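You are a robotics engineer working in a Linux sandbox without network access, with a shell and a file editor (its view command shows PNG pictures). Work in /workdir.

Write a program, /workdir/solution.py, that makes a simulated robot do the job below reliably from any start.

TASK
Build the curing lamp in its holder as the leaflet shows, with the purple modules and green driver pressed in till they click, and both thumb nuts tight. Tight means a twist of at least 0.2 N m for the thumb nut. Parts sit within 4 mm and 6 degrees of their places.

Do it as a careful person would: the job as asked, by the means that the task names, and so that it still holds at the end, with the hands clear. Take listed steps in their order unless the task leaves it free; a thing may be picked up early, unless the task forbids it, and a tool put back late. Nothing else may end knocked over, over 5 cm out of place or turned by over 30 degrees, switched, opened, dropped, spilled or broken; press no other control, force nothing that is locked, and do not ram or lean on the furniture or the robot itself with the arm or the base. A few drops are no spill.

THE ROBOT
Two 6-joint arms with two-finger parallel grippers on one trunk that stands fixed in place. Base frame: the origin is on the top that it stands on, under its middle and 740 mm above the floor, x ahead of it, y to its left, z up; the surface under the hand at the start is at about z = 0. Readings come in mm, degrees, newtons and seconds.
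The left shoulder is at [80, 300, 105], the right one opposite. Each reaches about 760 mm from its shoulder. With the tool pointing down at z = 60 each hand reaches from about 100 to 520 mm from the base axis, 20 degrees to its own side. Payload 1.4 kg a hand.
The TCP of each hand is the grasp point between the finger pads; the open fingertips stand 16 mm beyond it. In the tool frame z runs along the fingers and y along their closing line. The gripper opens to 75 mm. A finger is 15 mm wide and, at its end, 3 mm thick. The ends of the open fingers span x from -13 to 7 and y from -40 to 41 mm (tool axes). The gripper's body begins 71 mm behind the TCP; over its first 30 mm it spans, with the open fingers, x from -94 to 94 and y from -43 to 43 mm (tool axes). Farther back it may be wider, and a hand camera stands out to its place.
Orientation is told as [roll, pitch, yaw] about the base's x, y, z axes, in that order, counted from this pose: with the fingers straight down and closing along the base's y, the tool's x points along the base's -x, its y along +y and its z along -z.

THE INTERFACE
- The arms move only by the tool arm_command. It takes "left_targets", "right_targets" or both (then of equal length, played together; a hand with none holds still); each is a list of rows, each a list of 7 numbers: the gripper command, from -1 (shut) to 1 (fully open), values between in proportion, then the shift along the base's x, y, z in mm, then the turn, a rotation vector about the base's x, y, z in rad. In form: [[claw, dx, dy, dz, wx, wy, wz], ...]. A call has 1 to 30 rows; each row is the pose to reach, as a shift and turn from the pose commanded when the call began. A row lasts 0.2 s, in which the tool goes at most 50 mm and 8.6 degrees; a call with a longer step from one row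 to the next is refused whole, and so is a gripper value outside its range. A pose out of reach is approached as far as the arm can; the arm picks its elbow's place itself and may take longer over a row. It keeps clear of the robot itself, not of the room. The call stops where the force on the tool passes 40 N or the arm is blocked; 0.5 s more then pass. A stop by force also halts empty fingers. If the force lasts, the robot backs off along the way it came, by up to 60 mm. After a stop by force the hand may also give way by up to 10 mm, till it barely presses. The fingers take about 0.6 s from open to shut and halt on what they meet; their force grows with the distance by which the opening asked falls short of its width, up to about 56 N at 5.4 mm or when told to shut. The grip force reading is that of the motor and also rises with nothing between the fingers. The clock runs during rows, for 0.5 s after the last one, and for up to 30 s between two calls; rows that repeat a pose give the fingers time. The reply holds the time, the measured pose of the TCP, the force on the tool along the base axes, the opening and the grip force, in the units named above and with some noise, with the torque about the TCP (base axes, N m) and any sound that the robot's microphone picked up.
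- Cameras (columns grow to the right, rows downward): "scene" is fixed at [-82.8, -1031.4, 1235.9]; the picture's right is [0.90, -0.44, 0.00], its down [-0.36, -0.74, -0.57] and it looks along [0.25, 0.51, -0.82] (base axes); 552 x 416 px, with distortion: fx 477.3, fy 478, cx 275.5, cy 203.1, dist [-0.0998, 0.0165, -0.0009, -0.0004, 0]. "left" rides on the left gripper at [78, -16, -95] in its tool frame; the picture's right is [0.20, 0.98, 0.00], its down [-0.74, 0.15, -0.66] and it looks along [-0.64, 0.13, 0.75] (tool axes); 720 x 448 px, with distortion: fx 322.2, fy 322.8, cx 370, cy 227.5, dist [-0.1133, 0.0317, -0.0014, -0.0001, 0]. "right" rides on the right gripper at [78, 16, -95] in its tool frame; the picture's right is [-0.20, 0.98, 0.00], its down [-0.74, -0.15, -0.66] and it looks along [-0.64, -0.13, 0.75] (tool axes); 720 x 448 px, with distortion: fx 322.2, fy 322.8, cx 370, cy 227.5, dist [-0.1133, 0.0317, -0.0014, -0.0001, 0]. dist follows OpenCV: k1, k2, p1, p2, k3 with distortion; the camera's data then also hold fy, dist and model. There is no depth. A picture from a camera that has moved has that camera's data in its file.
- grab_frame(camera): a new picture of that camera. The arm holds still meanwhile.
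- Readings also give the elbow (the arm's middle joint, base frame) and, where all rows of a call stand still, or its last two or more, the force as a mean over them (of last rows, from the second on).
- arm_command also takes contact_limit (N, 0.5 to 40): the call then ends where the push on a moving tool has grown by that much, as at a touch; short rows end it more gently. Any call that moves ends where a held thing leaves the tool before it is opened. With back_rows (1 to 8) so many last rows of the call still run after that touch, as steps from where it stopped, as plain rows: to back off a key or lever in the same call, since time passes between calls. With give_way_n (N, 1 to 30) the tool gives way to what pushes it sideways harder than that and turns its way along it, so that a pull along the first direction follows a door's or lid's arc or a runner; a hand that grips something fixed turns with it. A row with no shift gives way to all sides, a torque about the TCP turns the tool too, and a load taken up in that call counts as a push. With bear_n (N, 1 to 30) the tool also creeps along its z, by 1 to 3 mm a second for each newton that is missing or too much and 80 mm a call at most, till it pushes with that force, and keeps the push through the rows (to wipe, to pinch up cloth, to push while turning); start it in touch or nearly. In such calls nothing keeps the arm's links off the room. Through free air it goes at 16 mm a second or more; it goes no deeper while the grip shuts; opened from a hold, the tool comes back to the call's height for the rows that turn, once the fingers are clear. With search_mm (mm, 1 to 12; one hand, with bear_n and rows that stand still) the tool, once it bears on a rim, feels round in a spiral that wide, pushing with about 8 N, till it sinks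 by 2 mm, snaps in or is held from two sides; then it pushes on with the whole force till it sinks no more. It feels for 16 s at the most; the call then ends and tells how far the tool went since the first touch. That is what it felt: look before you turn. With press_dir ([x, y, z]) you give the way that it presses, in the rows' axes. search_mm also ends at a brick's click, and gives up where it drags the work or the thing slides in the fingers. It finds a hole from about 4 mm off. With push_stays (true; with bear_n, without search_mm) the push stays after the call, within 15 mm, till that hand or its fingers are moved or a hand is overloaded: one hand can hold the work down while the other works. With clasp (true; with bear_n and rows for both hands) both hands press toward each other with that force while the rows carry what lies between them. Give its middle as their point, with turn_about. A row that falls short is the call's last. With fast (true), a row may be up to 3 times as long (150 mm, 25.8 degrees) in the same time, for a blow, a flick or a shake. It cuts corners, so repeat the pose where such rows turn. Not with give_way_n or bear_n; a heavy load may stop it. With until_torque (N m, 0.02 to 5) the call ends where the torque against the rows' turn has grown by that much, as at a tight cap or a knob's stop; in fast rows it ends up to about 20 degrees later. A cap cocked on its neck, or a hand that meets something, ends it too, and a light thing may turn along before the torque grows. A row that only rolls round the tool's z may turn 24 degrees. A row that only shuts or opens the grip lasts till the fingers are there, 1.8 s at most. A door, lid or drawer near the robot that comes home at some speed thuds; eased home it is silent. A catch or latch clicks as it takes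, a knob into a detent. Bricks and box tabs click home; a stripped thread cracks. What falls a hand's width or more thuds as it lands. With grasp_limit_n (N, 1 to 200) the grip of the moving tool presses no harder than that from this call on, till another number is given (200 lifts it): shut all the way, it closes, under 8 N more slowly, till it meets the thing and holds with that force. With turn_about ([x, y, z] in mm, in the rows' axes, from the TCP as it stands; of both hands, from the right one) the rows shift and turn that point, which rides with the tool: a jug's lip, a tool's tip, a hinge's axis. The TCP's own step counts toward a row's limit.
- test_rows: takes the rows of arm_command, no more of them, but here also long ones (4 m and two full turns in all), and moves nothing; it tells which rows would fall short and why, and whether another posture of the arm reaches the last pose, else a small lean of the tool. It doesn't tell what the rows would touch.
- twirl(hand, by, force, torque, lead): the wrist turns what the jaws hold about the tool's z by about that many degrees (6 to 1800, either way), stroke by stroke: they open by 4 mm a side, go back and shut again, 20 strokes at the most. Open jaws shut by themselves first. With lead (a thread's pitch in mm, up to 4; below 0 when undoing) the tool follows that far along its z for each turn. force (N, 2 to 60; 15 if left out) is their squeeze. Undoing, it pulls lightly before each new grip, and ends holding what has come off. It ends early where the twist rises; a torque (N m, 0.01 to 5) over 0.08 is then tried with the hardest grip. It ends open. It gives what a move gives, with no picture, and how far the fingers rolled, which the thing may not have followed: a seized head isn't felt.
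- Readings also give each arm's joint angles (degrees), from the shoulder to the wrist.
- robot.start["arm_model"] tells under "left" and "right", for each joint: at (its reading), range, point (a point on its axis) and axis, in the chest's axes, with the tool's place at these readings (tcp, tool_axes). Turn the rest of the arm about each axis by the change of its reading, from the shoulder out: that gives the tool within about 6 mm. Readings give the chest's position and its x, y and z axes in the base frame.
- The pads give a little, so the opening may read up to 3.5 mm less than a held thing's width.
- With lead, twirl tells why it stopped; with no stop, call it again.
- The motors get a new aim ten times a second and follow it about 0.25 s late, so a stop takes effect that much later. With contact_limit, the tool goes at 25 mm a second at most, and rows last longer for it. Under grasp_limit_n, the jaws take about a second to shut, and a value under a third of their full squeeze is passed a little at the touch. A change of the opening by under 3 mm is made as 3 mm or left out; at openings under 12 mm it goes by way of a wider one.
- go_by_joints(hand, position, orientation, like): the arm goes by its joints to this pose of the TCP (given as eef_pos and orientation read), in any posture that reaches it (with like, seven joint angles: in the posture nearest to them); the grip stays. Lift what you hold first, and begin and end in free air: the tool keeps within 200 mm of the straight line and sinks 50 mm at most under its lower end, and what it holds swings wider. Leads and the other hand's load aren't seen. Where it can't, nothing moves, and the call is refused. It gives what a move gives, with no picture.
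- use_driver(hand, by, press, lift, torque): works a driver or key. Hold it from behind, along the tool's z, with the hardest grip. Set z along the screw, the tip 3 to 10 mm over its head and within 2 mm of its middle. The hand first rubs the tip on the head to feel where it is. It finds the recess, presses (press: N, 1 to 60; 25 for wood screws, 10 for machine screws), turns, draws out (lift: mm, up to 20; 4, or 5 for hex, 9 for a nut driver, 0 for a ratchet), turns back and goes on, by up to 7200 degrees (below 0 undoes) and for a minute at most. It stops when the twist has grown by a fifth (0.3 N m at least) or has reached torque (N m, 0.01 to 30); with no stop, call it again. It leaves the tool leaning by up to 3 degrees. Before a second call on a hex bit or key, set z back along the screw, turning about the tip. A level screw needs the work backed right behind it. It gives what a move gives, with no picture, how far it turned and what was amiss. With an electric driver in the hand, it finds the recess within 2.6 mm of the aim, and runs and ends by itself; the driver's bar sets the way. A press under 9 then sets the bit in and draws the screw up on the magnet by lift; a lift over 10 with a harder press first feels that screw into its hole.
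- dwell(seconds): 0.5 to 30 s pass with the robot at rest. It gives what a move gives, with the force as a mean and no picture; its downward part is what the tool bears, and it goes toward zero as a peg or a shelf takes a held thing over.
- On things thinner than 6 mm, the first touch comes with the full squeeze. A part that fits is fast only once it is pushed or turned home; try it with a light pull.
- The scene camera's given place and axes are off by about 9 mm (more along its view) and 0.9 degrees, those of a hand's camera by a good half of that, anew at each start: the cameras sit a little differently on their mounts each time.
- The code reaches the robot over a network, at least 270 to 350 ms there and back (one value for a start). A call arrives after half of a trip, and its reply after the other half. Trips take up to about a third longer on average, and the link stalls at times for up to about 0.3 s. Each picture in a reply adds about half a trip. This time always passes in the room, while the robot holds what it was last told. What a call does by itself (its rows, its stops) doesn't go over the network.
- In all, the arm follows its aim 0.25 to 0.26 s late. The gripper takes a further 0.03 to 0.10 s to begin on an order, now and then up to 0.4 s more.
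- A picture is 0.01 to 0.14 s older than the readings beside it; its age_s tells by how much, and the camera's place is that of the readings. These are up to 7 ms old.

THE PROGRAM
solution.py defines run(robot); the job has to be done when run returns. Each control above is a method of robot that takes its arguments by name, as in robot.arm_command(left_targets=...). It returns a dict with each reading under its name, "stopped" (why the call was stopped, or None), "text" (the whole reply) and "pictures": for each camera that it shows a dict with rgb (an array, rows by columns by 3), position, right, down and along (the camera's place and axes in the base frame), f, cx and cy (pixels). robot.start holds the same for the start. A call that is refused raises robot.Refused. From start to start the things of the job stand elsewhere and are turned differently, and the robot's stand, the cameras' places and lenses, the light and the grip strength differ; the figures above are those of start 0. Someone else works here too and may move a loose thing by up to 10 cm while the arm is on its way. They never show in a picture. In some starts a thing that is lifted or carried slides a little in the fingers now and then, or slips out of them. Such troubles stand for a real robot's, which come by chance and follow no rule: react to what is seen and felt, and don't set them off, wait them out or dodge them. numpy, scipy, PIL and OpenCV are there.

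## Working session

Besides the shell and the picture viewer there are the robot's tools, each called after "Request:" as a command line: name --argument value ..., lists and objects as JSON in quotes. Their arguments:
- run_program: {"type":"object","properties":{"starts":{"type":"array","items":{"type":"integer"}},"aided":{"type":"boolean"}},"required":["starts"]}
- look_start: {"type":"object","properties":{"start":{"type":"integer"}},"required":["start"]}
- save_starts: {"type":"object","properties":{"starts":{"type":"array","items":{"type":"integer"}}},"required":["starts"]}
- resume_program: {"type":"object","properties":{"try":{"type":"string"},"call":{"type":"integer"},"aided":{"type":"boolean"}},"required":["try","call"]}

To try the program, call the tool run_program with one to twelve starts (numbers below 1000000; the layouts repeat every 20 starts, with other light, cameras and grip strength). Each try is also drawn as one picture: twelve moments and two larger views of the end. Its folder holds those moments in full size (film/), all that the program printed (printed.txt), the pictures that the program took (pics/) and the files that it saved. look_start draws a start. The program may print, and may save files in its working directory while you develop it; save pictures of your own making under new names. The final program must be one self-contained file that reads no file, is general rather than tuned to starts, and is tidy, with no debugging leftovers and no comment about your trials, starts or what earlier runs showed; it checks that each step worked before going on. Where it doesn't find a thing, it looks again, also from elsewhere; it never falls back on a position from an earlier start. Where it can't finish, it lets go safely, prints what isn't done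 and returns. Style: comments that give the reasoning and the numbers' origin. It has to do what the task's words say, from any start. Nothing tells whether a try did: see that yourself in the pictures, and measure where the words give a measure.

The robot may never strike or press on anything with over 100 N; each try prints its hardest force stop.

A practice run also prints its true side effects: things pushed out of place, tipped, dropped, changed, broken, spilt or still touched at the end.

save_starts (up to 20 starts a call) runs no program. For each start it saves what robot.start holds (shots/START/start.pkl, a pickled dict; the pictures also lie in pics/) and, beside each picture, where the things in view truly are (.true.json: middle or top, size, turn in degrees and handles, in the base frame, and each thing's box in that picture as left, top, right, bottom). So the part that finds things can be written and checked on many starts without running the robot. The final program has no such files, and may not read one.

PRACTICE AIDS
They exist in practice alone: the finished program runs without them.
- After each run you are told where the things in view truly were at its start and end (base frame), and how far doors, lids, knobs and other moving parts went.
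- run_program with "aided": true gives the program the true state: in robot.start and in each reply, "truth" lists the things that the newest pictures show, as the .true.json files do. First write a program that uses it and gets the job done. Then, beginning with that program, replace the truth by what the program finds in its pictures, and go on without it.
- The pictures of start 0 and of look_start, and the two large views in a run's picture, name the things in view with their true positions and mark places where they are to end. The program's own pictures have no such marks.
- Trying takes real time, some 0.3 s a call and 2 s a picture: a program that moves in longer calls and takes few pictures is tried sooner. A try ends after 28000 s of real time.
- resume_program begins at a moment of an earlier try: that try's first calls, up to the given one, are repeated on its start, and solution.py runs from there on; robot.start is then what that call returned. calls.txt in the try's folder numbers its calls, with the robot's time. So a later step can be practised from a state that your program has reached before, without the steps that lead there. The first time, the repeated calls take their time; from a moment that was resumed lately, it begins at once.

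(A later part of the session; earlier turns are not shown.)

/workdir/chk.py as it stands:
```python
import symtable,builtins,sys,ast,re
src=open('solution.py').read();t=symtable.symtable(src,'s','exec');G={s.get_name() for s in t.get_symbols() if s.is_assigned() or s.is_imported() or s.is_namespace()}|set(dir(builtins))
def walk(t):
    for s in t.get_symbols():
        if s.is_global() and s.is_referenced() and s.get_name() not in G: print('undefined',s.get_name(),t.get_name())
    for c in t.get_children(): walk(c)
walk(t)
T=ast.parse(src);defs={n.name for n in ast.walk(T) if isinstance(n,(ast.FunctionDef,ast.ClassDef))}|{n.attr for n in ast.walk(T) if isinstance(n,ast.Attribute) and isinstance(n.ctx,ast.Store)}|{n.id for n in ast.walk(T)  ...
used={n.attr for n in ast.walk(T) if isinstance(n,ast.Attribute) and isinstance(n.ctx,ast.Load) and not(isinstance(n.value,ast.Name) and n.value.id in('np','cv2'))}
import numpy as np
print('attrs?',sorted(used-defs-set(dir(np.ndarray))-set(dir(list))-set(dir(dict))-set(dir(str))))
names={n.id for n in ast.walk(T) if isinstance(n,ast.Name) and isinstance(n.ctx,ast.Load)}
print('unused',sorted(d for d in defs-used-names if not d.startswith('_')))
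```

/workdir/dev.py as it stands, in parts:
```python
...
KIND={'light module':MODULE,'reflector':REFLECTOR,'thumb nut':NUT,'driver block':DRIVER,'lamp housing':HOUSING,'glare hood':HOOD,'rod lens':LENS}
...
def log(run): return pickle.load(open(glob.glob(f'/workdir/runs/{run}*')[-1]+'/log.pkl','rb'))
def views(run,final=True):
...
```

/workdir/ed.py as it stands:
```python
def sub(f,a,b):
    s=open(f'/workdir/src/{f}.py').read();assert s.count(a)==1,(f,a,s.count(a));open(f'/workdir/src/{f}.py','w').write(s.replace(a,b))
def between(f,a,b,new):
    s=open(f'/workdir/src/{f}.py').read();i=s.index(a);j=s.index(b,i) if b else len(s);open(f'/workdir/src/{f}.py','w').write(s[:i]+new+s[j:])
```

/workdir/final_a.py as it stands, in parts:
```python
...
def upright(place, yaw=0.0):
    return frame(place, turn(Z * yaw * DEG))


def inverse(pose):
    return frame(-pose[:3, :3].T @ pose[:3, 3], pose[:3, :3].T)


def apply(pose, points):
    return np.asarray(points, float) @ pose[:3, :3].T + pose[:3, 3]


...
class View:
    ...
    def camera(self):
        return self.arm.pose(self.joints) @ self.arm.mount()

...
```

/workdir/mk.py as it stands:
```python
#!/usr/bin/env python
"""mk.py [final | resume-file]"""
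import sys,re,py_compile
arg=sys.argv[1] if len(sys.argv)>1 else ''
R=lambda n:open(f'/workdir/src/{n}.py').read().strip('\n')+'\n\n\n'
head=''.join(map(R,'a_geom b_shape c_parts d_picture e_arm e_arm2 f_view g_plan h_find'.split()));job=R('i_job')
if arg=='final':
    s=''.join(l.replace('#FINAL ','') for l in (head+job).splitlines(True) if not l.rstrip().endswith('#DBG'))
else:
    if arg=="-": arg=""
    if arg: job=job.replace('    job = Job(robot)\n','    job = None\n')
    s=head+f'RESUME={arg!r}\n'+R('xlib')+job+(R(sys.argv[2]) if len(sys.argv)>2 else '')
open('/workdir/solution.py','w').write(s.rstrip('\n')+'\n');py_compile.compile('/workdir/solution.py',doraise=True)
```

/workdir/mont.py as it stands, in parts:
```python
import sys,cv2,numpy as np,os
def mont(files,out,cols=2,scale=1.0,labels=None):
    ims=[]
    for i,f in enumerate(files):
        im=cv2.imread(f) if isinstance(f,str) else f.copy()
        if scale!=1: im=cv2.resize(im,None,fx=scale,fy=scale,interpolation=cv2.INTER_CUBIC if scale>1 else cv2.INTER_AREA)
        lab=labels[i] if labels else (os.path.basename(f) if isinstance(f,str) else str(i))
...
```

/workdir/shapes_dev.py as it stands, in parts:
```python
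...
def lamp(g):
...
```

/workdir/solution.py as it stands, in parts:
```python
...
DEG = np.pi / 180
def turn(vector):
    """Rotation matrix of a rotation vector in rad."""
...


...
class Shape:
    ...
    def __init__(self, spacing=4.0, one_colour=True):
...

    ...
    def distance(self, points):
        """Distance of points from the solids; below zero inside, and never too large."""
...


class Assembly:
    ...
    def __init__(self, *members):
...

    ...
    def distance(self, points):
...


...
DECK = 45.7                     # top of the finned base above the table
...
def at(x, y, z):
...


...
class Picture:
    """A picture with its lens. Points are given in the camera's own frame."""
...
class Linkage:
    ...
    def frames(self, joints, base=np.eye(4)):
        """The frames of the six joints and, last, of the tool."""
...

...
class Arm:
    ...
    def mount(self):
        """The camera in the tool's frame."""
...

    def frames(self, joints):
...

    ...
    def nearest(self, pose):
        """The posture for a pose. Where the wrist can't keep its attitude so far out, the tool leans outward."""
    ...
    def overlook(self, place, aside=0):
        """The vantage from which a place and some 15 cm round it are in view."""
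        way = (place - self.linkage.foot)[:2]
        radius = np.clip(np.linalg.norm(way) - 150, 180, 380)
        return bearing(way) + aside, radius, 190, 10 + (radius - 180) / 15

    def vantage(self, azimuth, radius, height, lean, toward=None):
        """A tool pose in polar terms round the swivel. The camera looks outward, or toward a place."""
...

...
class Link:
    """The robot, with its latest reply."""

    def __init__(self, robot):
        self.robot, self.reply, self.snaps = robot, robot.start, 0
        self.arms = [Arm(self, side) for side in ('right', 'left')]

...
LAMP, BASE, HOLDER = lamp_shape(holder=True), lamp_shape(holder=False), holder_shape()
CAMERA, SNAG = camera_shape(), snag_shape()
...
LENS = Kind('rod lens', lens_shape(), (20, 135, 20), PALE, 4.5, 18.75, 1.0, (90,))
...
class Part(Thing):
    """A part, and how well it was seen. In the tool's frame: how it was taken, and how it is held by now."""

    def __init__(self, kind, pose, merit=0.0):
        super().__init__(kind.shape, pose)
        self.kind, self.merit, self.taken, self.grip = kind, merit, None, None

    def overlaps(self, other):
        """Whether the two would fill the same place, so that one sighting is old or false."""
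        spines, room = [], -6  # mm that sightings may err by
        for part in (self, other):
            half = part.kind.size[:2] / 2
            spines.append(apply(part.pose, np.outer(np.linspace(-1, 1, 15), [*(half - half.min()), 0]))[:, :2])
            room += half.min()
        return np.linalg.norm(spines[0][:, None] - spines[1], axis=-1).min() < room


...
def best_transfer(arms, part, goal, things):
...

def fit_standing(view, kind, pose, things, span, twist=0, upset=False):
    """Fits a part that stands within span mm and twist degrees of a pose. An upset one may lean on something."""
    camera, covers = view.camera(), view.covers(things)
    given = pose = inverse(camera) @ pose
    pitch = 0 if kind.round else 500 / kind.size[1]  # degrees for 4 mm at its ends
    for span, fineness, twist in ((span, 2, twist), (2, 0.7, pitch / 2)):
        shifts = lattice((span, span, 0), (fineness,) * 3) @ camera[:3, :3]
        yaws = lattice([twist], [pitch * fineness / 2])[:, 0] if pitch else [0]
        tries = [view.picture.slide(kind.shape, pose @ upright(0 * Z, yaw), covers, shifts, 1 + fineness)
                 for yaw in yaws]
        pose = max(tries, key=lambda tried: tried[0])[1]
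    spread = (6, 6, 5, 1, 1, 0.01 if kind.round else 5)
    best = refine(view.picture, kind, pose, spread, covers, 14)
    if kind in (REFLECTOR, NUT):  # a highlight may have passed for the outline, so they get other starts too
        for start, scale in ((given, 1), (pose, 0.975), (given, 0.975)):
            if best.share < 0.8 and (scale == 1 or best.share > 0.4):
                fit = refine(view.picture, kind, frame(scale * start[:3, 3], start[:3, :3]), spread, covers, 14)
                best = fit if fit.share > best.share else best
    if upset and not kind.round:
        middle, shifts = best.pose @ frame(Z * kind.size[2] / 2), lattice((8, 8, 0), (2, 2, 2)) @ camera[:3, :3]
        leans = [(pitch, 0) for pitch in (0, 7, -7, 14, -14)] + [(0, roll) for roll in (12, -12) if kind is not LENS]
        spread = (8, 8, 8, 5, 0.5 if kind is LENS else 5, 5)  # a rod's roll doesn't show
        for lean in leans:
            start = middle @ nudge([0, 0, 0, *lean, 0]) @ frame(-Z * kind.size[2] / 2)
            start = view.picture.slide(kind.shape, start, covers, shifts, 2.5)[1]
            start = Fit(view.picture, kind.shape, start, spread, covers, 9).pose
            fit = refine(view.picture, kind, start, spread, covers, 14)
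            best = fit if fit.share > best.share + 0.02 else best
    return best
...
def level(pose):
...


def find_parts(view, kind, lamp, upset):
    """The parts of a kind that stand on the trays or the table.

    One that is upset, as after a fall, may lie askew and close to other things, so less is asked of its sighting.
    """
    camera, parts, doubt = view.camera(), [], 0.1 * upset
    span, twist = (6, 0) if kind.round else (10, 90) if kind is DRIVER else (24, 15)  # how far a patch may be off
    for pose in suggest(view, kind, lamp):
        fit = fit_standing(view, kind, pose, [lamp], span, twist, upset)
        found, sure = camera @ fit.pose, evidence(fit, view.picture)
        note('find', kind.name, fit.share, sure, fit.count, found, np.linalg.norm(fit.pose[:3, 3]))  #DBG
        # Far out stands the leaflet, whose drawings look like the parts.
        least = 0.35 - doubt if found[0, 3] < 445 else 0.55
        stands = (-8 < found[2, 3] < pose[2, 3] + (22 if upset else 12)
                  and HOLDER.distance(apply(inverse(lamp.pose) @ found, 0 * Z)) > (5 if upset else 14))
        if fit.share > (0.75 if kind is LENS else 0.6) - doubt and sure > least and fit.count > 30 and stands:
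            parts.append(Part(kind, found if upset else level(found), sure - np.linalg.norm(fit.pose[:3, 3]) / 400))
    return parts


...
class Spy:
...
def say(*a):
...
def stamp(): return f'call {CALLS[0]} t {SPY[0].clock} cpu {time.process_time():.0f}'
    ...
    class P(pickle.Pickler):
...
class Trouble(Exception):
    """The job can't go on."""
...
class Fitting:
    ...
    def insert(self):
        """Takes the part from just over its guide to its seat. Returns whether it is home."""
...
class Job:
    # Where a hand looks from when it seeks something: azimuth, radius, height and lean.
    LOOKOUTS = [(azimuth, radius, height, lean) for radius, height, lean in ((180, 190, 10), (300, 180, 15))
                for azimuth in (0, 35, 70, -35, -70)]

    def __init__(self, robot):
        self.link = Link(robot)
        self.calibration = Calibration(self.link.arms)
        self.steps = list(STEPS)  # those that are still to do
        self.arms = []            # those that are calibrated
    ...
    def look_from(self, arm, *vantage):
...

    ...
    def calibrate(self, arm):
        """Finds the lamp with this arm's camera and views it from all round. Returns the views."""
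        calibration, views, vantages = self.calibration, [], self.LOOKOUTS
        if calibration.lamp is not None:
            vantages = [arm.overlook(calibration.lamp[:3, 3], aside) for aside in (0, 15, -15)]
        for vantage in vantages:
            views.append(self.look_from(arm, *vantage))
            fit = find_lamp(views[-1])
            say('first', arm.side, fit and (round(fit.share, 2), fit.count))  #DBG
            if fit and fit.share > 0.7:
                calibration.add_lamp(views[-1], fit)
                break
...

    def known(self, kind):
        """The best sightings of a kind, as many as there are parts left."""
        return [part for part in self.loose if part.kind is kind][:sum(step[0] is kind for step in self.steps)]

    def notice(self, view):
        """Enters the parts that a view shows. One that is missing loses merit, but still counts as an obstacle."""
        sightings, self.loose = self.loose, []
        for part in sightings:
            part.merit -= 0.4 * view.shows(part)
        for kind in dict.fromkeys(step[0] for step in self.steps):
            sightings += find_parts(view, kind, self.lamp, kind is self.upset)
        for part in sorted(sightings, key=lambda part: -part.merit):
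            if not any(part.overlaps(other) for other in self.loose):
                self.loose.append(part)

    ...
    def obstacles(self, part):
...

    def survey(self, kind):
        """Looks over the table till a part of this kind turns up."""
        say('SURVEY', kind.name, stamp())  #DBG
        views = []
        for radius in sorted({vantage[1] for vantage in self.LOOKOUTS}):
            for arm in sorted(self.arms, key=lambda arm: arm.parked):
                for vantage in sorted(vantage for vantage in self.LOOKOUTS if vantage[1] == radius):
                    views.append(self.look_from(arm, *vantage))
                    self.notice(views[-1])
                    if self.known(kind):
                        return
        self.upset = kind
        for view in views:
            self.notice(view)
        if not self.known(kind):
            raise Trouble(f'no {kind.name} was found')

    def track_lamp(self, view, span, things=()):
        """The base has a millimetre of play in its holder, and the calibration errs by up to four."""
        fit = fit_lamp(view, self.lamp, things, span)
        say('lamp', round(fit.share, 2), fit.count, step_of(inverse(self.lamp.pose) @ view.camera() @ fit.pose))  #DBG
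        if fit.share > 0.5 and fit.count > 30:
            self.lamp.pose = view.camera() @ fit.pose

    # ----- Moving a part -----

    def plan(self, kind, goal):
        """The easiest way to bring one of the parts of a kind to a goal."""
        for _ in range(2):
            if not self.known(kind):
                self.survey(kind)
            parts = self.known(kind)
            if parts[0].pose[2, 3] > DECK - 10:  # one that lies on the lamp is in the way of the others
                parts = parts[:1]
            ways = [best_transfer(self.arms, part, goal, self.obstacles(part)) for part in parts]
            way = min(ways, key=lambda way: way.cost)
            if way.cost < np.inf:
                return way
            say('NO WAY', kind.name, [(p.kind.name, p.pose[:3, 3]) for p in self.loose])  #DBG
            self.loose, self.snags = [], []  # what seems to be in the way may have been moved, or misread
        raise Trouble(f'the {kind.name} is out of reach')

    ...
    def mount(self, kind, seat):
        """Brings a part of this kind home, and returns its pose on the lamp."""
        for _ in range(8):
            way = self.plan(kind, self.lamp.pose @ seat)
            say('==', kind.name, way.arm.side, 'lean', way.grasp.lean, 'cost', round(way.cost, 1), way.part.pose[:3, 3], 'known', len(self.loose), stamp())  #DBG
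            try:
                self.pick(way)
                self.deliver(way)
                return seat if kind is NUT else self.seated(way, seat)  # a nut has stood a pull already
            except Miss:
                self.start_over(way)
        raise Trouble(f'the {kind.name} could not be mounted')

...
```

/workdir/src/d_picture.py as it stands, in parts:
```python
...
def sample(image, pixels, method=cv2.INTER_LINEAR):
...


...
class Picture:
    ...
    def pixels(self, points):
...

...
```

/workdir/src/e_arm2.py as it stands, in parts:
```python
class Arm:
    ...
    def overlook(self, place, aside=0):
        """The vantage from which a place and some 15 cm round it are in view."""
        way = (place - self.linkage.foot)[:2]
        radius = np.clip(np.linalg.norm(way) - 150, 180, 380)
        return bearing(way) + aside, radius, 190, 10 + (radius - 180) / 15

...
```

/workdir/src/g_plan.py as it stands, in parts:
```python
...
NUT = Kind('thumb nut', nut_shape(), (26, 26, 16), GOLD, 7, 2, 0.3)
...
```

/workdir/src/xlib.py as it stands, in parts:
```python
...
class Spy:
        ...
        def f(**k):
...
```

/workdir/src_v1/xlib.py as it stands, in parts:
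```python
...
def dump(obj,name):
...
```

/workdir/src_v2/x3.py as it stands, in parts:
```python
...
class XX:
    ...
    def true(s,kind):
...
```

```bash
cd /workdir; cat > t40.py <<'E'
from dev import *
import os
out=[]
for d in sorted(glob.glob('runs/028_*')+glob.glob('runs/029_*')+glob.glob('runs/030_*')+glob.glob('runs/036_*')+glob.glob('runs/041_*')):
    L=pickle.load(open(d+'/log.pkl','rb'));truth={}
    allt=[]
    pics=[l for l in L if l[0]=='pic']
    im=pics[3][4]['rgb'].astype(np.float32);sig=[np.median(np.abs(cv2.Laplacian(p[4]['rgb'].astype(np.float32),-1)))/0.6745/20**.5 for p in (pics[1],[p for p in pics if p[1]=='left'][0])]
    for p in pics:
        for k in p[5] or []:
            if k['name'] in KIND: allt.append((KIND[k['name']].name,*k['centre']))
    allt=set(allt);n={}
    for l in L:
        if l[0]=='note' and l[2]=='find':
            _,call,_,name,share,sure,count,pose,dist=l
            if not(share>(0.75 if name=='rod lens' else 0.6) and sure>(0.35 if pose[0,3]<445 else 0.55) and count>30 and -8<pose[2,3]<(24 if name=='rod lens' else 16)): continue
            miss=min([np.hypot(t[1]-pose[0,3],t[2]-pose[1,3]) for t in allt if t[0]==name and t[3]<40]+[999])
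            out.append((d[5:],name,miss<22,share,sure,count,dist,pose[:3,3],call))
            if miss>=22: n[name]=n.get(name,0)+1
    print(d[5:],np.round(sig,1),n)
pickle.dump(out,open('finds.pkl','wb'))
E
python t40.py
```

```text
028_start41 [0.7 2. ] {'thumb nut': 3, 'reflector': 2}
028_start45 [0.7 1.3] {'thumb nut': 5}
028_start46 [2.  1.3] {'driver': 1, 'reflector': 1, 'hood': 4, 'thumb nut': 10, 'rod lens': 1}
028_start49 [1. 1.] {'thumb nut': 3, 'reflector': 1}
028_start50 [1.7 1.3] {'thumb nut': 2}
028_start51 [0.7 2. ] {'driver': 1, 'thumb nut': 2}
028_start54 [1.7 0.7] {'thumb nut': 4}
028_start55 [1.3 1.3] {'thumb nut': 4}
028_start56 [1.7 1. ] {'thumb nut': 1}
028_start59 [0.7 1. ] {'thumb nut': 2}
028_start60 [0.7 1.7] {'thumb nut': 1}
028_start63 [0.7 1. ] {'thumb nut': 1}
029_start62 [1.  1.7] {'thumb nut': 8, 'reflector': 1, 'hood': 1}
029_start64 [0.7 1.3] {'reflector': 7, 'thumb nut': 6, 'housing': 1, 'light module': 4}
029_start65 [0.7 1.3] {'reflector': 2, 'thumb nut': 9}
029_start67 [1.7 1. ] {'reflector': 6, 'thumb nut': 3}
029_start68 [1.3 1.3] {'thumb nut': 8}
029_start69 [1.3 0.7] {'reflector': 2, 'thumb nut': 2}
029_start70 [1.  0.7] {'thumb nut': 3}
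029_start71 [1.  0.7] {'reflector': 1, 'thumb nut': 3}
029_start72 [0.7 0.7] {'thumb nut': 3}
029_start73 [0.7 0.7] {'thumb nut': 2}
029_start74 [1.  0.7] {'reflector': 1}
029_start78 [1.3 0.7] {'reflector': 3, 'thumb nut': 9}
030_start80 [1.3 1. ] {'thumb nut': 5, 'reflector': 2}
030_start81 [1.3 0.7] {'thumb nut': 4, 'reflector': 1}
030_start82 [0.7 0.7] {'thumb nut': 6, 'hood': 1}
030_start83 [0.7 2. ] {'thumb nut': 2}
030_start84 [2.  0.7] {'housing': 3, 'reflector': 7, 'thumb nut': 4, 'light module': 7}
030_start85 [1. 1.] {'thumb nut': 9, 'reflector': 1}
030_start86 [1.3 0.7] {'driver': 3, 'hood': 8, 'reflector': 1, 'thumb nut': 15, 'rod lens': 3}
030_start87 [0.7 1. ] {'reflector': 6, 'thumb nut': 3}
030_start88 [0.7 1. ] {'thumb nut': 2}
030_start89 [1.7 0.7] {'thumb nut': 4, 'reflector': 1}
030_start90 [1.  0.7] {'reflector': 1, 'thumb nut': 1}
030_start91 [0.7 1.7] {'thumb nut': 2}
036_start111 [1. 1.] {'thumb nut': 2}
036_start75 [0.7 1.7] {'driver': 2, 'thumb nut': 8, 'hood': 2}
036_start76 [1.3 2. ] {'thumb nut': 5}
036_start77 [0.7 1.7] {'thumb nut': 6, 'reflector': 1}
036_start92 [1.3 1.3] {'thumb nut': 7}
036_start93 [2.  0.7] {'thumb nut': 7}
036_start94 [0.7 0.7] {'reflector': 1}
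036_start95 [1.  0.7] {'driver': 1, 'hood': 5, 'thumb nut': 7, 'reflector': 1, 'rod lens': 2}
036_start96 [1.3 1. ] {'thumb nut': 2}
036_start97 [2. 1.] {'reflector': 1, 'thumb nut': 3}
036_start98 [1.7 1. ] {'thumb nut': 4, 'reflector': 3}
036_start99 [0.7 1.3] {'thumb nut': 4}
041_start205 [1.  1.7] {'thumb nut': 22, 'reflector': 2}
```

```bash
cd /workdir; cat > t41.py <<'E'
import pickle,numpy as np
np.set_printoptions(precision=2,suppress=True,linewidth=220)
F=pickle.load(open('finds.pkl','rb'))
for name in sorted({f[1] for f in F}):
    for ok in (True,False):
        G=[f for f in F if f[1]==name and f[2]==ok]
        if not G: continue
        a=np.array([[f[3],f[4],f[5],f[6],f[4]-f[6]/400] for f in G])
        print(name,ok,len(G),'far',sum(f[7][0]>445 for f in G),*[f'{n} {np.percentile(a[:,i],[2,10,50,90,98])}' for i,n in enumerate('share sure count dist merit'.split())])
for name in ('hood','driver','rod lens','housing','light module'):
    print(name,[(f[0][4:],*f[7].round().astype(int).tolist(),round(float(f[4]),2)) for f in F if f[1]==name and not f[2]][:14])
print([(*f[7].round().astype(int).tolist(),round(float(f[4]),2)) for f in F if f[1]=='reflector' and not f[2]])
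E
python t41.py
```

```text
driver True 210 far 0 share [0.62 0.7  1.   1.   1.  ] sure [0.53 0.62 0.97 0.98 0.98] count [119.9 138.  206.  206.  206. ] dist [163.35 170.7  268.85 398.32 449.75] merit [-0.47 -0.27  0.26  0.54  0.56]
driver False 8 far 0 share [0.69 0.69 0.75 1.   1.  ] sure [0.55 0.58 0.62 0.97 0.97] count [106.4 112.  150.5 206.  206. ] dist [162.77 168.9  327.05 381.13 386.02] merit [-0.37 -0.37 -0.04  0.48  0.53]
hood True 347 far 11 share [0.81 0.85 0.97 1.   1.  ] sure [0.45 0.64 0.82 0.94 0.97] count [145.52 174.6  227.   305.   321.84] dist [150.87 164.43 236.03 458.35 499.51] merit [-0.54 -0.34  0.24  0.4   0.46]
hood False 21 far 0 share [0.74 0.85 0.97 1.   1.  ] sure [0.48 0.69 0.86 0.89 0.94] count [172.6 187.  217.  313.  316.2] dist [149.28 157.15 224.03 444.38 486.29] merit [-0.4  -0.33  0.18  0.37  0.45]
housing True 346 far 0 share [0.61 0.73 0.87 0.98 0.99] sure [0.4  0.48 0.7  0.9  0.93] count [100.9 133.5 203.  267.5 291.4] dist [154.21 181.87 243.67 382.96 431.38] merit [-0.51 -0.3   0.04  0.32  0.44]
housing False 4 far 0 share [0.6  0.61 0.79 0.97 0.97] sure [0.38 0.39 0.66 0.93 0.94] count [129.56 135.8  183.   217.6  219.52] dist [240.29 276.8  416.76 456.02 458.  ] merit [-0.56 -0.48 -0.21 -0.17 -0.17]
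light module True 723 far 0 share [0.91 0.95 0.99 1.   1.  ] sure [0.59 0.81 0.9  0.94 0.95] count [51.44 68.   74.   75.   76.  ] dist [137.26 150.31 213.98 362.21 474.48] merit [-0.44  0.    0.32  0.53  0.57]
light module False 11 far 0 share [0.84 0.93 0.99 1.   1.  ] sure [0.58 0.81 0.89 0.95 0.95] count [62.8 70.  74.  76.  76. ] dist [150.05 153.05 200.84 375.33 465.41] merit [-0.56  0.    0.36  0.46  0.51]
reflector True 743 far 0 share [0.67 0.75 0.86 0.92 0.95] sure [0.45 0.54 0.71 0.82 0.87] count [ 77.  95. 122. 133. 137.] dist [151.63 166.49 226.3  338.29 411.89] merit [-0.41 -0.24  0.11  0.36  0.44]
reflector False 56 far 2 share [0.6  0.61 0.64 0.82 0.94] sure [0.36 0.4  0.5  0.74 0.84] count [ 42.5  65.5  91.  120.  136.9] dist [193.06 238.92 413.91 476.52 487.85] merit [-0.79 -0.72 -0.56  0.01  0.32]
rod lens True 141 far 0 share [0.81 0.85 0.91 0.95 0.98] sure [0.45 0.57 0.75 0.83 0.88] count [111.4 133.  145.  153.  156.4] dist [153.04 162.23 264.22 474.9  496.68] merit [-0.51 -0.47 -0.04  0.33  0.41]
rod lens False 6 far 0 share [0.84 0.85 0.88 0.9  0.9 ] sure [0.51 0.55 0.69 0.7  0.7 ] count [135.4 137.  141.  144.  144.8] dist [155.52 155.89 211.16 397.49 398.67] merit [-0.38 -0.34  0.14  0.24  0.29]
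thumb nut True 712 far 0 share [0.78 0.83 0.92 0.97 1.  ] sure [0.5  0.65 0.76 0.87 0.9 ] count [38.  47.1 54.  58.  59. ] dist [143.83 157.19 228.22 353.41 452.73] merit [-0.29 -0.1   0.18  0.32  0.38]
thumb nut False 228 far 18 share [0.6  0.62 0.67 0.88 0.96] sure [0.35 0.38 0.47 0.73 0.86] count [31.  33.7 38.  51.3 57. ] dist [157.47 223.59 343.58 463.56 483.53] merit [-0.79 -0.68 -0.41  0.14  0.33]
hood [('start46', 364, -616, 5, 0.89), ('start46', 364, -618, 5, 0.81), ('start46', 364, -617, 6, 0.88), ('start46', 364, -616, 6, 0.73), ('start62', 355, -450, 4, 0.89), ('start82', 355, -450, 6, 0.78), ('start86', 367, -614, 2, 0.75), ('start86', 366, -614, 5, 0.89), ('start86', 366, -617, 5, 0.87), ('start86', 366, -615, 5, 0.9), ('start86', 367, -618, 5, 0.78), ('start86', 365, -616, 5, 0.69), ('start86', 366, -614, 6, 0.72), ('start86', 367, -615, 6, 0.86)]
driver [('start46', 233, -539, 3, 0.55), ('start51', 277, -573, 4, 0.6), ('start86', 230, -538, 3, 0.96), ('start86', 230, -541, 5, 0.97), ('start86', 230, -541, 5, 0.97), ('start75', 280, -552, 3, 0.64), ('start75', 280, -553, 5, 0.6), ('start95', 281, -551, 4, 0.6)]
rod lens [('start46', 293, -617, 12, 0.6), ('start86', 295, -616, 13, 0.7), ('start86', 294, -616, 13, 0.7), ('start86', 296, -616, 14, 0.5), ('start95', 334, -633, 14, 0.7), ('start95', 334, -633, 15, 0.69)]
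housing [('start64', 393, 289, 3, 0.94), ('start84', 387, -359, 2, 0.38), ('start84', 395, 289, 2, 0.91), ('start84', 385, 261, 4, 0.41)]
light module [('start64', 272, 393, 6, 0.9), ('start64', 272, 394, 7, 0.95), ('start64', 273, 394, 6, 0.86), ('start64', 272, 396, 6, 0.89), ('start84', 257, 323, 4, 0.94), ('start84', 240, 256, 4, 0.94), ('start84', 236, 247, 9, 0.52), ('start84', 272, 393, 6, 0.86), ('start84', 273, 394, 6, 0.95), ('start84', 272, 394, 6, 0.86), ('start84', 273, 396, 6, 0.81)]
[(260, -397, 5, 0.41), (397, 24, 3, 0.63), (348, -536, 2, 0.43), (197, -658, 3, 0.36), (252, -209, 4, 0.57), (293, -125, 1, 0.5), (304, 239, 4, 0.75), (322, 308, 3, 0.5), (338, 375, 4, 0.48), (338, 378, 6, 0.88), (337, 379, 6, 0.78), (338, 378, 5, 0.82), (283, -122, 1, 0.55), (342, -148, 11, 0.38), (262, -645, 11, 0.5), (283, -609, 10, 0.54), (293, -591, 11, 0.54), (285, -610, 9, 0.46), (294, -591, 11, 0.54), (284, -623, 5, 0.46), (297, -130, 11, 0.5), (284, -684, 12, 0.46), (257, -202, 4, 0.49), (308, -462, 7, 0.4), (270, -57, 9, 0.5), (246, -212, 8, 0.42), (235, -223, 3, 0.44), (330, -60, 12, 0.53), (264, -605, 3, 0.49), (394, 28, 5, 0.57), (301, 227, 10, 0.66), (369, -159, 5, 0.5), (321, 306, 4, 0.5), (339, 374, 4, 0.46), (338, 378, 6, 0.76), (304, 241, 5, 0.72), (338, 378, 5, 0.84), (286, -130, 7, 0.4), (286, -401, 3, 0.51), (297, -594, 4, 0.4), (232, -453, 10, 0.56), (252, -680, 1, 0.51), (275, -623, 11, 0.49), (295, -593, 10, 0.53), (297, -595, 4, 0.49), (435, -354, 11, 0.47), (525, -310, 4, 0.55), (266, -396, 5, 0.44), (259, -196, 5, 0.47), (337, -583, 9, 0.36), (502, -321, 10, 0.59), (260, 148, 5, 0.48), (284, -179, 8, 0.46), (303, -216, 4, 0.38), (284, -138, 4, 0.5), (288, 225, 4, 0.54)]
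```

```bash
cd /workdir; cat > t42.py <<'E'
from dev import *
F=pickle.load(open('finds.pkl','rb'));out=[]
ang=np.arange(16)*np.pi/8
TOP=np.concatenate([np.c_[r*np.cos(ang),r*np.sin(ang),np.full(16,15.5)] for r in (6,10)])
def feat(v,pose):
    px=v.picture.pixels(apply(pose,TOP));t=sample(v.picture.tone,px[None])[0];ok=sample(v.clear,px[None])[0]>0.5
    return np.median(t[:,0]-t[:,2]),np.median(t[:,1]-t[:,2]),np.median(t[:,0]-t[:,1]),ok.mean()
for run in sorted({f[0] for f in F}):
    V=views(run)
    for f in F:
        if f[0]!=run or f[1]!='thumb nut': continue
        c=[v for v in V if v.call<=f[8]][-22:];v=min(c[::-1],key=lambda v:abs(np.linalg.norm(v.camera()[:3,3]-f[7])-f[6])+(0 if v.call==f[8] else .7))
        out.append((f,v.call,feat(v,inverse(v.camera())@upright(f[7]))))
    for v in V:
        if v.kind is NUT and v.tag=='near':
            p=v.d['loose'][-1][1] if v.d['loose'] else None
            ps=[p for n,p in v.d['loose'] if n=='thumb nut'];t=v.arm.pose(v.joints)[:3,3]
            if ps:
                p=min(ps,key=lambda p:np.linalg.norm(p[:3,3]-t));out.append(((run,'near',None,0,0,0,0,p[:3,3],v.call),v.call,feat(v,inverse(v.camera())@p)))
pickle.dump(out,open('gold.pkl','wb'))
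E
time python t42.py; python - <<'E'
import pickle,numpy as np
np.set_printoptions(precision=2,suppress=True,linewidth=220)
O=pickle.load(open('gold.pkl','rb'))
for ok in (True,False,None):
    a=np.array([o[2] for o in O if o[0][2] is ok or (ok is not None and o[0][2]==ok and o[0][2] is not None)])
    print(ok,len(a));print(np.percentile(a,[0,1,2,5,25,50,75,90,95,100],axis=0).T)
print([(o[0][0][4:],*o[0][7].round().astype(int).tolist(),round(float(o[0][3]),2),round(float(o[0][4]),2),round(float(o[2][0]),2),round(float(o[2][1]),2)) for o in O if o[0][2]==False and o[0][2] is not None and o[2][0]>0.35])
E
```

```text
True 712
[[ 0.23  0.68  0.8   0.9   1.    1.04  1.08  1.13  1.15  1.22]
 [ 0.24  0.56  0.63  0.7   0.76  0.8   0.84  0.86  0.88  0.93]
 [-0.01  0.13  0.16  0.2   0.22  0.24  0.25  0.27  0.28  0.33]
 [ 0.53  0.69  0.88  1.    1.    1.    1.    1.    1.    1.  ]]
False 228
[[-0.11 -0.07 -0.06 -0.02  0.07  0.11  0.85  1.11  1.22  1.6 ]
 [-0.1  -0.04 -0.03 -0.02  0.05  0.08  0.58  0.83  0.86  1.08]
 [-0.06 -0.04 -0.03 -0.02  0.01  0.03  0.21  0.28  0.45  0.56]
 [ 0.56  0.76  0.84  0.94  1.    1.    1.    1.    1.    1.  ]]
None 97
[[0.92 0.94 0.95 1.01 1.09 1.11 1.14 1.18 1.18 1.23]
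 [0.68 0.69 0.71 0.78 0.85 0.87 0.88 0.89 0.9  0.93]
 [0.22 0.22 0.23 0.23 0.24 0.25 0.27 0.28 0.29 0.33]
 [1.   1.   1.   1.   1.   1.   1.   1.   1.   1.  ]]
[('start46', 220, -693, 4, 0.93, 0.76, 1.06, 0.8), ('start46', 222, -692, 5, 0.88, 0.74, 1.02, 0.76), ('start46', 223, -622, 4, 0.97, 0.87, 1.09, 0.81), ('start46', 222, -692, 5, 1.0, 0.92, 1.01, 0.75), ('start46', 223, -621, 5, 0.9, 0.78, 1.07, 0.8), ('start46', 224, -620, 6, 0.86, 0.69, 1.04, 0.77), ('start46', 221, -691, 7, 0.85, 0.76, 1.16, 0.87), ('start46', 221, -691, 7, 0.77, 0.61, 1.19, 0.9), ('start54', 382, -535, 2, 0.6, 0.39, 0.36, 0.17), ('start54', 546, -384, 5, 0.72, 0.6, 1.23, 0.75), ('start55', 535, -355, 4, 0.74, 0.57, 1.04, 0.64), ('start55', 366, -611, 4, 0.63, 0.43, 1.27, 0.8), ('start55', 263, -695, 4, 0.7, 0.58, 1.03, 0.78), ('start56', 532, -292, 5, 0.82, 0.56, 0.95, 0.63), ('start62', 346, -366, 9, 0.69, 0.42, 0.36, 0.18), ('start62', 199, -486, 8, 0.95, 0.82, 1.11, 0.86), ('start62', 199, -486, 6, 0.85, 0.73, 1.11, 0.86), ('start62', 216, -419, 6, 0.88, 0.71, 1.13, 0.87), ('start67', 305, -646, 12, 0.63, 0.47, 1.51, 1.0), ('start67', 334, -615, 11, 0.64, 0.38, 1.6, 1.08), ('start68', 546, -232, 11, 0.78, 0.67, 1.18, 0.74), ('start68', 201, -740, 6, 0.65, 0.36, 0.93, 0.71), ('start70', 507, -396, 11, 0.7, 0.56, 0.89, 0.56), ('start73', 545, -284, 11, 0.81, 0.69, 0.82, 0.58), ('start78', 352, -164, 8, 0.7, 0.47, 0.53, 0.27), ('start82', 199, -486, 7, 0.98, 0.88, 1.07, 0.84), ('start82', 198, -486, 7, 0.85, 0.73, 1.08, 0.84), ('start82', 217, -419, 5, 0.84, 0.69, 1.02, 0.8), ('start82', 216, -419, 6, 0.9, 0.75, 1.1, 0.86), ('start84', 358, -341, 10, 0.65, 0.5, 1.53, 1.02), ('start85', 356, -298, 5, 0.63, 0.35, 1.44, 0.98), ('start85', 547, -177, 12, 0.67, 0.57, 1.21, 0.78), ('start86', 225, -622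, 5, 0.97, 0.88, 1.02, 0.8), ('start86', 224, -694, 5, 0.95, 0.86, 1.0, 0.78), ('start86', 225, -621, 6, 0.9, 0.73, 1.03, 0.82), ('start86', 225, -693, 5, 0.91, 0.74, 0.97, 0.75), ('start86', 226, -623, 4, 0.98, 0.89, 1.02, 0.79), ('start86', 225, -692, 5, 0.93, 0.75, 0.98, 0.75), ('start86', 224, -621, 5, 0.88, 0.73, 1.02, 0.81), ('start86', 225, -620, 6, 0.92, 0.76, 1.05, 0.83), ('start86', 225, -620, 5, 0.88, 0.73, 1.03, 0.8), ('start86', 225, -620, 6, 0.87, 0.71, 0.98, 0.75), ('start86', 224, -691, 7, 0.85, 0.72, 1.1, 0.85), ('start86', 225, -691, 8, 0.82, 0.67, 1.12, 0.88), ('start86', 224, -622, 5, 0.93, 0.82, 1.09, 0.85), ('start86', 225, -621, 7, 0.87, 0.73, 1.12, 0.88), ('start87', 544, -526, 12, 0.7, 0.6, 0.9, 0.64), ('start89', 488, -229, 9, 0.76, 0.62, 1.26, 0.78), ('start75', 257, -702, 6, 0.88, 0.69, 1.02, 0.81), ('start75', 264, -695, 4, 0.65, 0.4, 0.97, 0.77), ('start76', 367, -626, 6, 0.62, 0.38, 1.41, 0.91), ('start76', 538, -432, 7, 0.8, 0.57, 0.81, 0.46), ('start92', 416, -393, 12, 0.62, 0.35, 1.59, 1.04), ('start93', 556, -278, 5, 0.85, 0.7, 0.84, 0.59), ('start95', 257, -702, 5, 0.95, 0.82, 1.1, 0.83), ('start95', 257, -703, 6, 0.85, 0.73, 1.09, 0.82), ('start95', 265, -632, 6, 0.84, 0.69, 0.98, 0.72), ('start95', 258, -703, 4, 0.88, 0.73, 1.13, 0.85), ('start95', 257, -702, 7, 0.88, 0.71, 1.13, 0.85), ('start95', 256, -702, 7, 0.93, 0.78, 1.13, 0.85), ('start97', 357, -760, 6, 0.61, 0.5, 0.82, 0.48), ('start98', 361, -159, 9, 0.69, 0.55, 0.49, 0.25), ('start99', 300, -619, 4, 0.62, 0.36, 1.51, 1.02), ('start205', 553, -179, 6, 0.73, 0.58, 1.26, 0.78), ('start205', 552, -185, 11, 0.78, 0.64, 1.23, 0.78)]
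real	1m8.183s
user	1m2.342s
sys	0m4.125s
```

```bash
cd /workdir; python - <<'E'
from ed import *
sub('h_find','''def fit_standing(''','''def brass(picture, pose):
    """Whether a nut's top has its colour: there red is near three times blue, and on grey things about equal."""
    top = apply(pose, [turn(Z * angle * DEG) @ at(8, 0, NUT.size[2]) for angle in range(0, 360, 15)])
    red, _, blue = sample(picture.tone, picture.pixels(top)[None])[0].T
    return np.median(red - blue) > np.log(1.7)


def fit_standing(''')
sub('h_find','''                best = fit if fit.share > best.share else best
''','''                best = fit if fit.share > best.share else best
    if kind is NUT and not brass(view.picture, best.pose):  # its few edges may be found on a screw or a tray's corner
        best.share = 0.0
''')
between('h_find',"        # Far out stands the leaflet",None,'''        far = found[0, 3] > 445  # there stands the leaflet, whose drawings look like the parts
        stands = (-8 < found[2, 3] < pose[2, 3] + (22 if upset else 12)
                  and HOLDER.distance(apply(inverse(lamp.pose) @ found, 0 * Z)) > (5 if upset else 14))
        fits = fit.share > (0.75 if kind is LENS else 0.6) - doubt and sure > (0.55 if far else 0.35 - doubt)
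        if stands and fits and fit.count > 30:
            merit = sure - np.linalg.norm(fit.pose[:3, 3]) / 400  # from 0.5 close by to -0.6 at the limit of sight
            if kind.round and (far or fit.share < 0.75):  # a small circle is easily mistaken
                merit -= 1.5
            parts.append(Part(kind, found if upset else level(found), merit))
    return parts
''')
between('i_job',"    def known(self, kind):","    def notice(",'''    def known(self, kind, least=-0.7):
        """The best sightings of a kind, as many as there are parts left. With less merit they are doubtful."""
        parts = [part for part in self.loose if part.kind is kind and part.merit > least]
        return parts[:sum(step[0] is kind for step in self.steps)]

''')
between('i_job',"    def survey(self, kind):","    def track_lamp(",'''    def survey(self, kind):
        """Looks over the table till a part of this kind turns up. Failing that, it takes the part to be upset."""
        say('SURVEY', kind.name, stamp())  #DBG
        views = []
        for radius, height, lean in self.RINGS:
            for arm in sorted(self.arms, key=lambda arm: arm.parked):
                for azimuth in sorted(self.AZIMUTHS):
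                    views.append(self.look_from(arm, azimuth, radius, height, lean))
                    self.notice(views[-1])
                    if self.known(kind):
                        return
        self.upset = kind
        for view in views:
            self.notice(view)

    def seek(self, kind):
        """The sightings to go by. A doubtful one serves only if the part has fallen, or a survey gave no better."""
        if not self.known(kind, -np.inf if kind is self.upset else -0.7):
            self.survey(kind)
        parts = self.known(kind) or self.known(kind, -np.inf)[:1]
        if not parts:
            raise Trouble(f'no {kind.name} was found')
        return parts[:1] if parts[0].pose[2, 3] > DECK - 10 else parts  # one on the lamp is in the way of the others

''')
between('i_job',"            if not self.known(kind):\n                self.survey(kind)","            way = min(","""            ways = [best_transfer(self.arms, part, goal, self.obstacles(part)) for part in self.seek(kind)]
""")
between('i_job',"    # Where a hand looks from","    def __init__(self, robot):","""    # Where a hand looks from when it seeks something. The radius, height and lean of each ring
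    # show the table from about 140, 80 and 270 mm off the arm's foot outward.
    RINGS = ((180, 190, 10), (120, 190, 6), (300, 180, 15))
    AZIMUTHS = (0, 35, 70, -35, -70)

""")
sub('i_job',"""        calibration, views, vantages = self.calibration, [], self.LOOKOUTS
""","""        calibration, views = self.calibration, []
        vantages = [(azimuth, *ring) for ring in self.RINGS for azimuth in self.AZIMUTHS]
""")
sub('e_arm2',"np.clip(np.linalg.norm(way) - 150, 180, 380)","np.clip(np.linalg.norm(way) - 150, 120, 380)")
sub('i_job',"-np.inf if kind is self.upset else -0.7","-np.inf if kind is self.upset else Part.DOUBTFUL")
sub('i_job',"least=-0.7):","least=Part.DOUBTFUL):")
sub('i_job',"as many as there are parts left. With less merit they are doubtful.","as many as there are parts left.")
sub('g_plan',"""and how it is held by now.\"\"\"
""","""and how it is held by now.\"\"\"

    DOUBTFUL = -0.7  # a merit below that of any clear sighting
""")
sub('i_job',"'known', len(self.loose)","'merit', round(way.part.merit, 2), 'known', len(self.loose)")
E
./mk.py; python chk.py; python - <<'E'
import sys,pickle,numpy as np
sys.path.insert(0,'.')
import solution as S
st=pickle.load(open('shots/0/start.pkl','rb'))
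class R: start=st
L=S.Link(R());a=L.arms[0];P=S.Picture(st['pictures']['right'])
for ring in S.Job.RINGS+((140,190,7),):
    p=a.vantage(0,*ring);j=a.nearest(p);fr=a.frames(j);cam=fr[-1]@a.mount()
    rays=P.rays([[200,10],[360,10],[520,10],[360,150]])@cam[:3,:3].T;hit=cam[:3,3]+rays*((20-cam[2,3])/rays[:,2:])
    A,B=fr[1][:3,3],fr[2][:3,3];C=S.apply(fr[-1],S.CAMERA.points);t=np.clip((C-A)@(B-A)/((B-A)@(B-A)),0,1)
    print(ring,j,'cam-upper arm',np.linalg.norm(C-A-t[:,None]*(B-A),axis=1).min().round(),(hit-a.linkage.foot)[:,:2].tolist())
E
```

```text
attrs? ['Pickler', 'Unpickler', '__module__', '__name__', 'as_euler', 'as_matrix', 'as_rotvec', 'equations', 'from_euler', 'from_matrix', 'grab_frame', 'inv', 'matrix_rank', 'neighbors', 'norm', 'process_time', 'simplices', 'time']
unused ['OUT', 'persistent_id', 'persistent_load', 'run']
(180, 190, 10) [ -0.  -17.3 103.3  84.1  90.   -0. ] cam-upper arm 92.0 [[128.73011651348875, -102.85085210305533], [154.89753728966744, 4.628257631249369], [176.0367999695697, 116.23174704127584], [272.3176313440484, -21.933871794949425]]
(120, 190, 6) [ -0.  -35.6 112.8  85.9  90.   -0. ] cam-upper arm 71.0 [[88.34338517807191, -100.40647891667078], [115.06683224865645, 4.718037843097989], [137.17868856635582, 116.56006891923539], [244.26446943684462, -24.0715620930078]]
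(300, 180, 15) [-0.   3.  88.2 73.8 90.  -0. ] cam-upper arm 147.0 [[260.1366658667573, -96.13403744136508], [285.5365125400802, 5.1986196771017035], [306.4055431039542, 112.23874557406145], [405.62265895846826, -21.717708951771215]]
(140, 190, 7) [ -0.  -27.7 109.2  85.9  90.   -0. ] cam-upper arm 78.0 [[95.7487608589685, -101.85308843683356], [122.03681639459683, 4.673684361312837], [143.4513481221677, 116.22727487813887], [243.048083812025, -22.601371399767288]]
```

```bash
cd /workdir; cat > t43.py <<'E'
import sys,pickle,numpy as np
sys.path.insert(0,'.')
import solution as S
st=pickle.load(open('shots/0/start.pkl','rb'))
class R: start=st
L=S.Link(R());a=L.arms[0];P=S.Picture(st['pictures']['right'])
for ring in ((120,165,3),(110,165,3),(100,165,3),(100,160,3),(120,160,0)):
    p=a.vantage(0,*ring);j=a.nearest(p);fr=a.frames(j);cam=fr[-1]@a.mount()
    rays=P.rays([[200,10],[360,10],[520,10],[360,150]])@cam[:3,:3].T;hit=cam[:3,3]+rays*((20-cam[2,3])/rays[:,2:])
    A,B=fr[1][:3,3],fr[2][:3,3];C=S.apply(fr[-1],S.CAMERA.points);t=np.clip((C-A)@(B-A)/((B-A)@(B-A)),0,1)
    print(ring,j,'cam-upper arm',np.linalg.norm(C-A-t[:,None]*(B-A),axis=1).min().round(),(hit-a.linkage.foot)[:,:2].round().tolist(),cam[:3,3]-a.linkage.foot)
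E
python t43.py; python - <<'E'
import json,glob,numpy as np
for s in range(20):
    T={}
    for f in glob.glob(f'/workdir/shots/{s}/**/*.true.json',recursive=True):
        d=json.load(open(f));d=d if isinstance(d,list) else d.get('things',d)
        for k in d: T[(k['name'],*k['centre'][:2])]=1
    r=sorted((round(min(np.hypot(x-80,y-300),np.hypot(x-80,y+300))),n) for n,x,y in T if 'tray' not in n)
    print(s,r[:2],end='; ')
E
```

```text
(120, 165, 3) [ -0.  -28.8 115.9  85.9  90.   -0. ] cam-upper arm 66.0 [[57.0, -92.0], [81.0, 6.0], [100.0, 107.0], [184.0, -18.0]] [ 30.6  16.7 186.3]
(110, 165, 3) [ -0.  -33.6 117.8  85.8  90.   -0. ] cam-upper arm 63.0 [[54.0, -91.0], [78.0, 6.0], [97.0, 106.0], [184.0, -18.0]] [ 16.3  16.7 181.5]
(100, 165, 3) [ -0.  -38.4 119.5  85.9  90.   -0. ] cam-upper arm 60.0 [[52.0, -90.0], [75.0, 6.0], [94.0, 106.0], [185.0, -19.0]] [  2.2  16.7 176.5]
(100, 160, 3) [ -0.  -36.6 120.1  86.   90.   -0. ] cam-upper arm 59.0 [[45.0, -88.0], [68.0, 6.0], [86.0, 104.0], [172.0, -17.0]] [  5.6  16.7 175.7]
(120, 160, 0) [ -0.  -27.3 116.5  85.9  90.   -0. ] cam-upper arm 65.0 [[52.0, -91.0], [75.0, 6.0], [94.0, 105.0], [174.0, -17.0]] [ 33.6  16.7 184.4]
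0 [(212, 'light module'), (230, 'finned lamp base')]; 1 [(230, 'finned lamp base'), (271, 'light module')]; 2 [(171, 'light module'), (186, 'driver block')]; 3 [(230, 'finned lamp base'), (231, 'light module')]; 4 [(143, 'light module'), (156, 'light module')]; 5 [(138, 'thumb nut'), (139, 'thumb nut')]; 6 [(230, 'finned lamp base'), (248, 'light module')]; 7 [(230, 'finned lamp base'), (255, 'light module')]; 8 [(230, 'finned lamp base'), (248, 'light module')]; 9 [(195, 'light module'), (230, 'finned lamp base')]; 10 [(230, 'finned lamp base'), (250, 'light module')]; 11 [(230, 'finned lamp base'), (269, 'light module')]; 12 [(156, 'light module'), (157, 'light module')]; 13 [(187, 'finned lamp base'), (200, 'light module')]; 14 [(230, 'finned lamp base'), (264, 'light module')]; 15 [(185, 'light module'), (230, 'finned lamp base')]; 16 [(216, 'light module'), (230, 'finned lamp base')]; 17 [(206, 'light module'), (230, 'finned lamp base')]; 18 [(132, 'light module'), (168, 'light module')]; 19 [(227, 'light module'), (230, 'finned lamp base')]; 
```

```bash
cd /workdir; python - <<'E'
from ed import *
sub('i_job',"(120, 190, 6)","(120, 165, 3)")
sub('i_job',"about 140, 80 and 270 mm","about 155, 80 and 285 mm")
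sub('e_arm2',"radius, 190, 10 + (radius - 180) / 15","radius, min(190, radius + 45), 10 + (radius - 180) / 15")
E
./mk.py /workdir/runs/041_start205/s373.pkl; ls runs/041_start205/*.pkl | tr '\n' ' '; python - <<'E'
import pickle
E
cat > src/x12.py <<'E'
_restore=restore
def restore(job,robot):
    job=_restore(job,robot)
    for p in job.loose: p.merit-=1.5
    return job
E
./mk.py /workdir/runs/041_start205/s373.pkl x12
```

```text
runs/041_start205/log.pkl runs/041_start205/s104.pkl runs/041_start205/s134.pkl runs/041_start205/s159.pkl runs/041_start205/s185.pkl runs/041_start205/s209.pkl runs/041_start205/s24.pkl runs/041_start205/s243.pkl runs/041_start205/s274.pkl runs/041_start205/s297.pkl runs/041_start205/s373.pkl runs/041_start205/s47.pkl runs/041_start205/s71.pkl 
```

Request:
resume_program --try "041_start205" --call 373 --aided true

```text
start 205: the program ran to its end; ended at 1187 s after 117 calls; force stops 0; side effects: none; picture: runs/042_start205/film.png
truly, at the start (base frame, mm): reflector middle [349.0, 441.0, 18.0], turned -93.0 degrees; reflector middle [346.0, 371.0, 18.0], turned -93.0 degrees; reflector middle [343.0, 302.0, 18.0], turned -93.0 degrees; lamp housing middle [420.0, 368.0, 32.0], turned -93.0 degrees; rod lens middle [287.0, -325.0, 22.0], turned -18.0 degrees; glare hood middle [354.0, -347.0, 16.0], turned -108.0 degrees; light module middle [282.0, 445.0, 11.0], turned -93.0 degrees; light module middle [279.0, 375.0, 11.0], turned -93.0 degrees; light module middle [276.0, 305.0, 11.0], turned -93.0 degrees; thumb nut middle [218.0, -308.0, 12.0], turned -108.0 degrees; thumb nut middle [197.0, -375.0, 12.0], turned -108.0 degrees; driver block middle [248.0, -234.0, 22.0], turned -108.0 degrees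; kitting tray middle [354.0, 371.0, 7.0], turned -93.0 degrees; lens cradle middle [287.0, -325.0, 12.0], turned -108.0 degrees; kitting tray middle [291.0, -326.0, 7.0], turned -108.0 degrees; leaflet middle [600.0, -140.0, 133.0], turned -78.0 degrees
truly, at the end (base frame, mm): lamp housing middle [310.0, 24.0, 74.0], turned 90.0 degrees; rod lens middle [311.0, 25.0, 92.0], turned 0.0 degrees; glare hood middle [311.0, 25.0, 95.0], turned -90.0 degrees; thumb nut middle [311.0, -53.0, 115.0], turned 164.0 degrees; thumb nut middle [311.0, 103.0, 115.0], turned 160.0 degrees; driver block middle [311.0, -100.0, 64.0], turned -90.0 degrees; lens cradle middle [286.0, -325.0, 12.0], turned -108.0 degrees; kitting tray middle [291.0, -326.0, 7.0], turned -108.0 degrees; kitting tray middle [354.0, 371.0, 7.0], turned -93.0 degrees
Done: 4 clicks heard, nuts tightened to 0.38 0.36 N m
left 0 call 489 t 1183.5 cpu 25
```

```bash
cd /workdir; cat runs/042_start205/say.txt | cut -c1-150 | head -30
```

```text
SURVEY thumb nut call 373 t 0 cpu 1
== thumb nut right lean 18 cost 16.6 [ 196.1 -375.1    3.9] merit -0.18 known 5 call 408 t 1000.4 cpu 21
refit 20 0.88 53 0.71 [ 2.4 -3.4  1.1 -0.  -0.1  0. ] 5.1
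refit 6 0.88 53 0.8 [-0.8  0.2  0.8 -0.   0.1  0. ] 5.9
refit 3 0.8 48 0.67 [ 0.1 -0.2  0.   0.   0.  -0. ] 5.9
at grasp [ 0.3 -0.7  0.1 -0.2 -0.1 -0.1]
grip 25.2 55.2
in hand 0.74 29 [-0.2  0.   0.2  0.   0.1 -0. ] tip 8.5
lamp 0.95 178 [ 0.2 -0.8  0.9  0.  -0.1 -0. ]
aligned [ 0.8 -0.7 24.1]
in hand 0.82 32 [-0.4  0.  -0.2  0.  -0.  -0. ] tip 8.0
lamp 0.96 184 [-1.2  1.3  0.6 -0.  -0.   0.2]
aligned [ 0.5 -0.6  4.2]
UNSETTLED [-0.4 -0.6  2.3] 0.5
sink -2 [ 0.6 -0.3  0.6] [3.2 4.2 5.1]
caught 0.39 [ 1.2 -0.5  0.4]
started 45 35 [ 0.3 -0.4 -0.4] [ 0.1 -0.1  0.1]
pull 1.31 18.44 [-2.1 -5.  -8.6]
stroke left 0 250 call 440 t 1069.8 cpu 24
lamp 0.93 414 [-0.6  0.6 -2.6  0.4  0.   0. ]
turned True 250 0.06 [ 3.  -3.   2.1] 25.5
turned True 250 0.12 [ 0.5  0.8 -0.4] 25.2
turned True 250 0.04 [ 1.7 -2.2  0.9] 25.2
turned True 250 0.08 [ 1.7 -2.4  2. ] 24.8
turned True 250 0.06 [ 2.1 -2.2  1. ] 24.8
turned True 250 0.1 [ 2.8 -2.1  0.3] 24.8
turned True 250 0.08 [ 2.6 -2.7  0.2] 24.8
!! 475 stopped in row 8 (left hand): the torque grew by the amount asked; the commanded pose is now the measured one
turned False 140 -0.04 [-0.1 -0.3 -0.1] 24.8
tight 0.16 0.24 [-1.6  0.4  0. ] -112.7
```

```bash
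cd /workdir; ./mk.py final; python chk.py; awk 'length>120{print FILENAME":"FNR": "length": "$0}' solution.py; ./mk.py
```

```text
attrs? ['Refused', 'as_euler', 'as_matrix', 'as_rotvec', 'equations', 'from_euler', 'from_matrix', 'grab_frame', 'inv', 'matrix_rank', 'neighbors', 'norm', 'simplices']
unused ['run']
```

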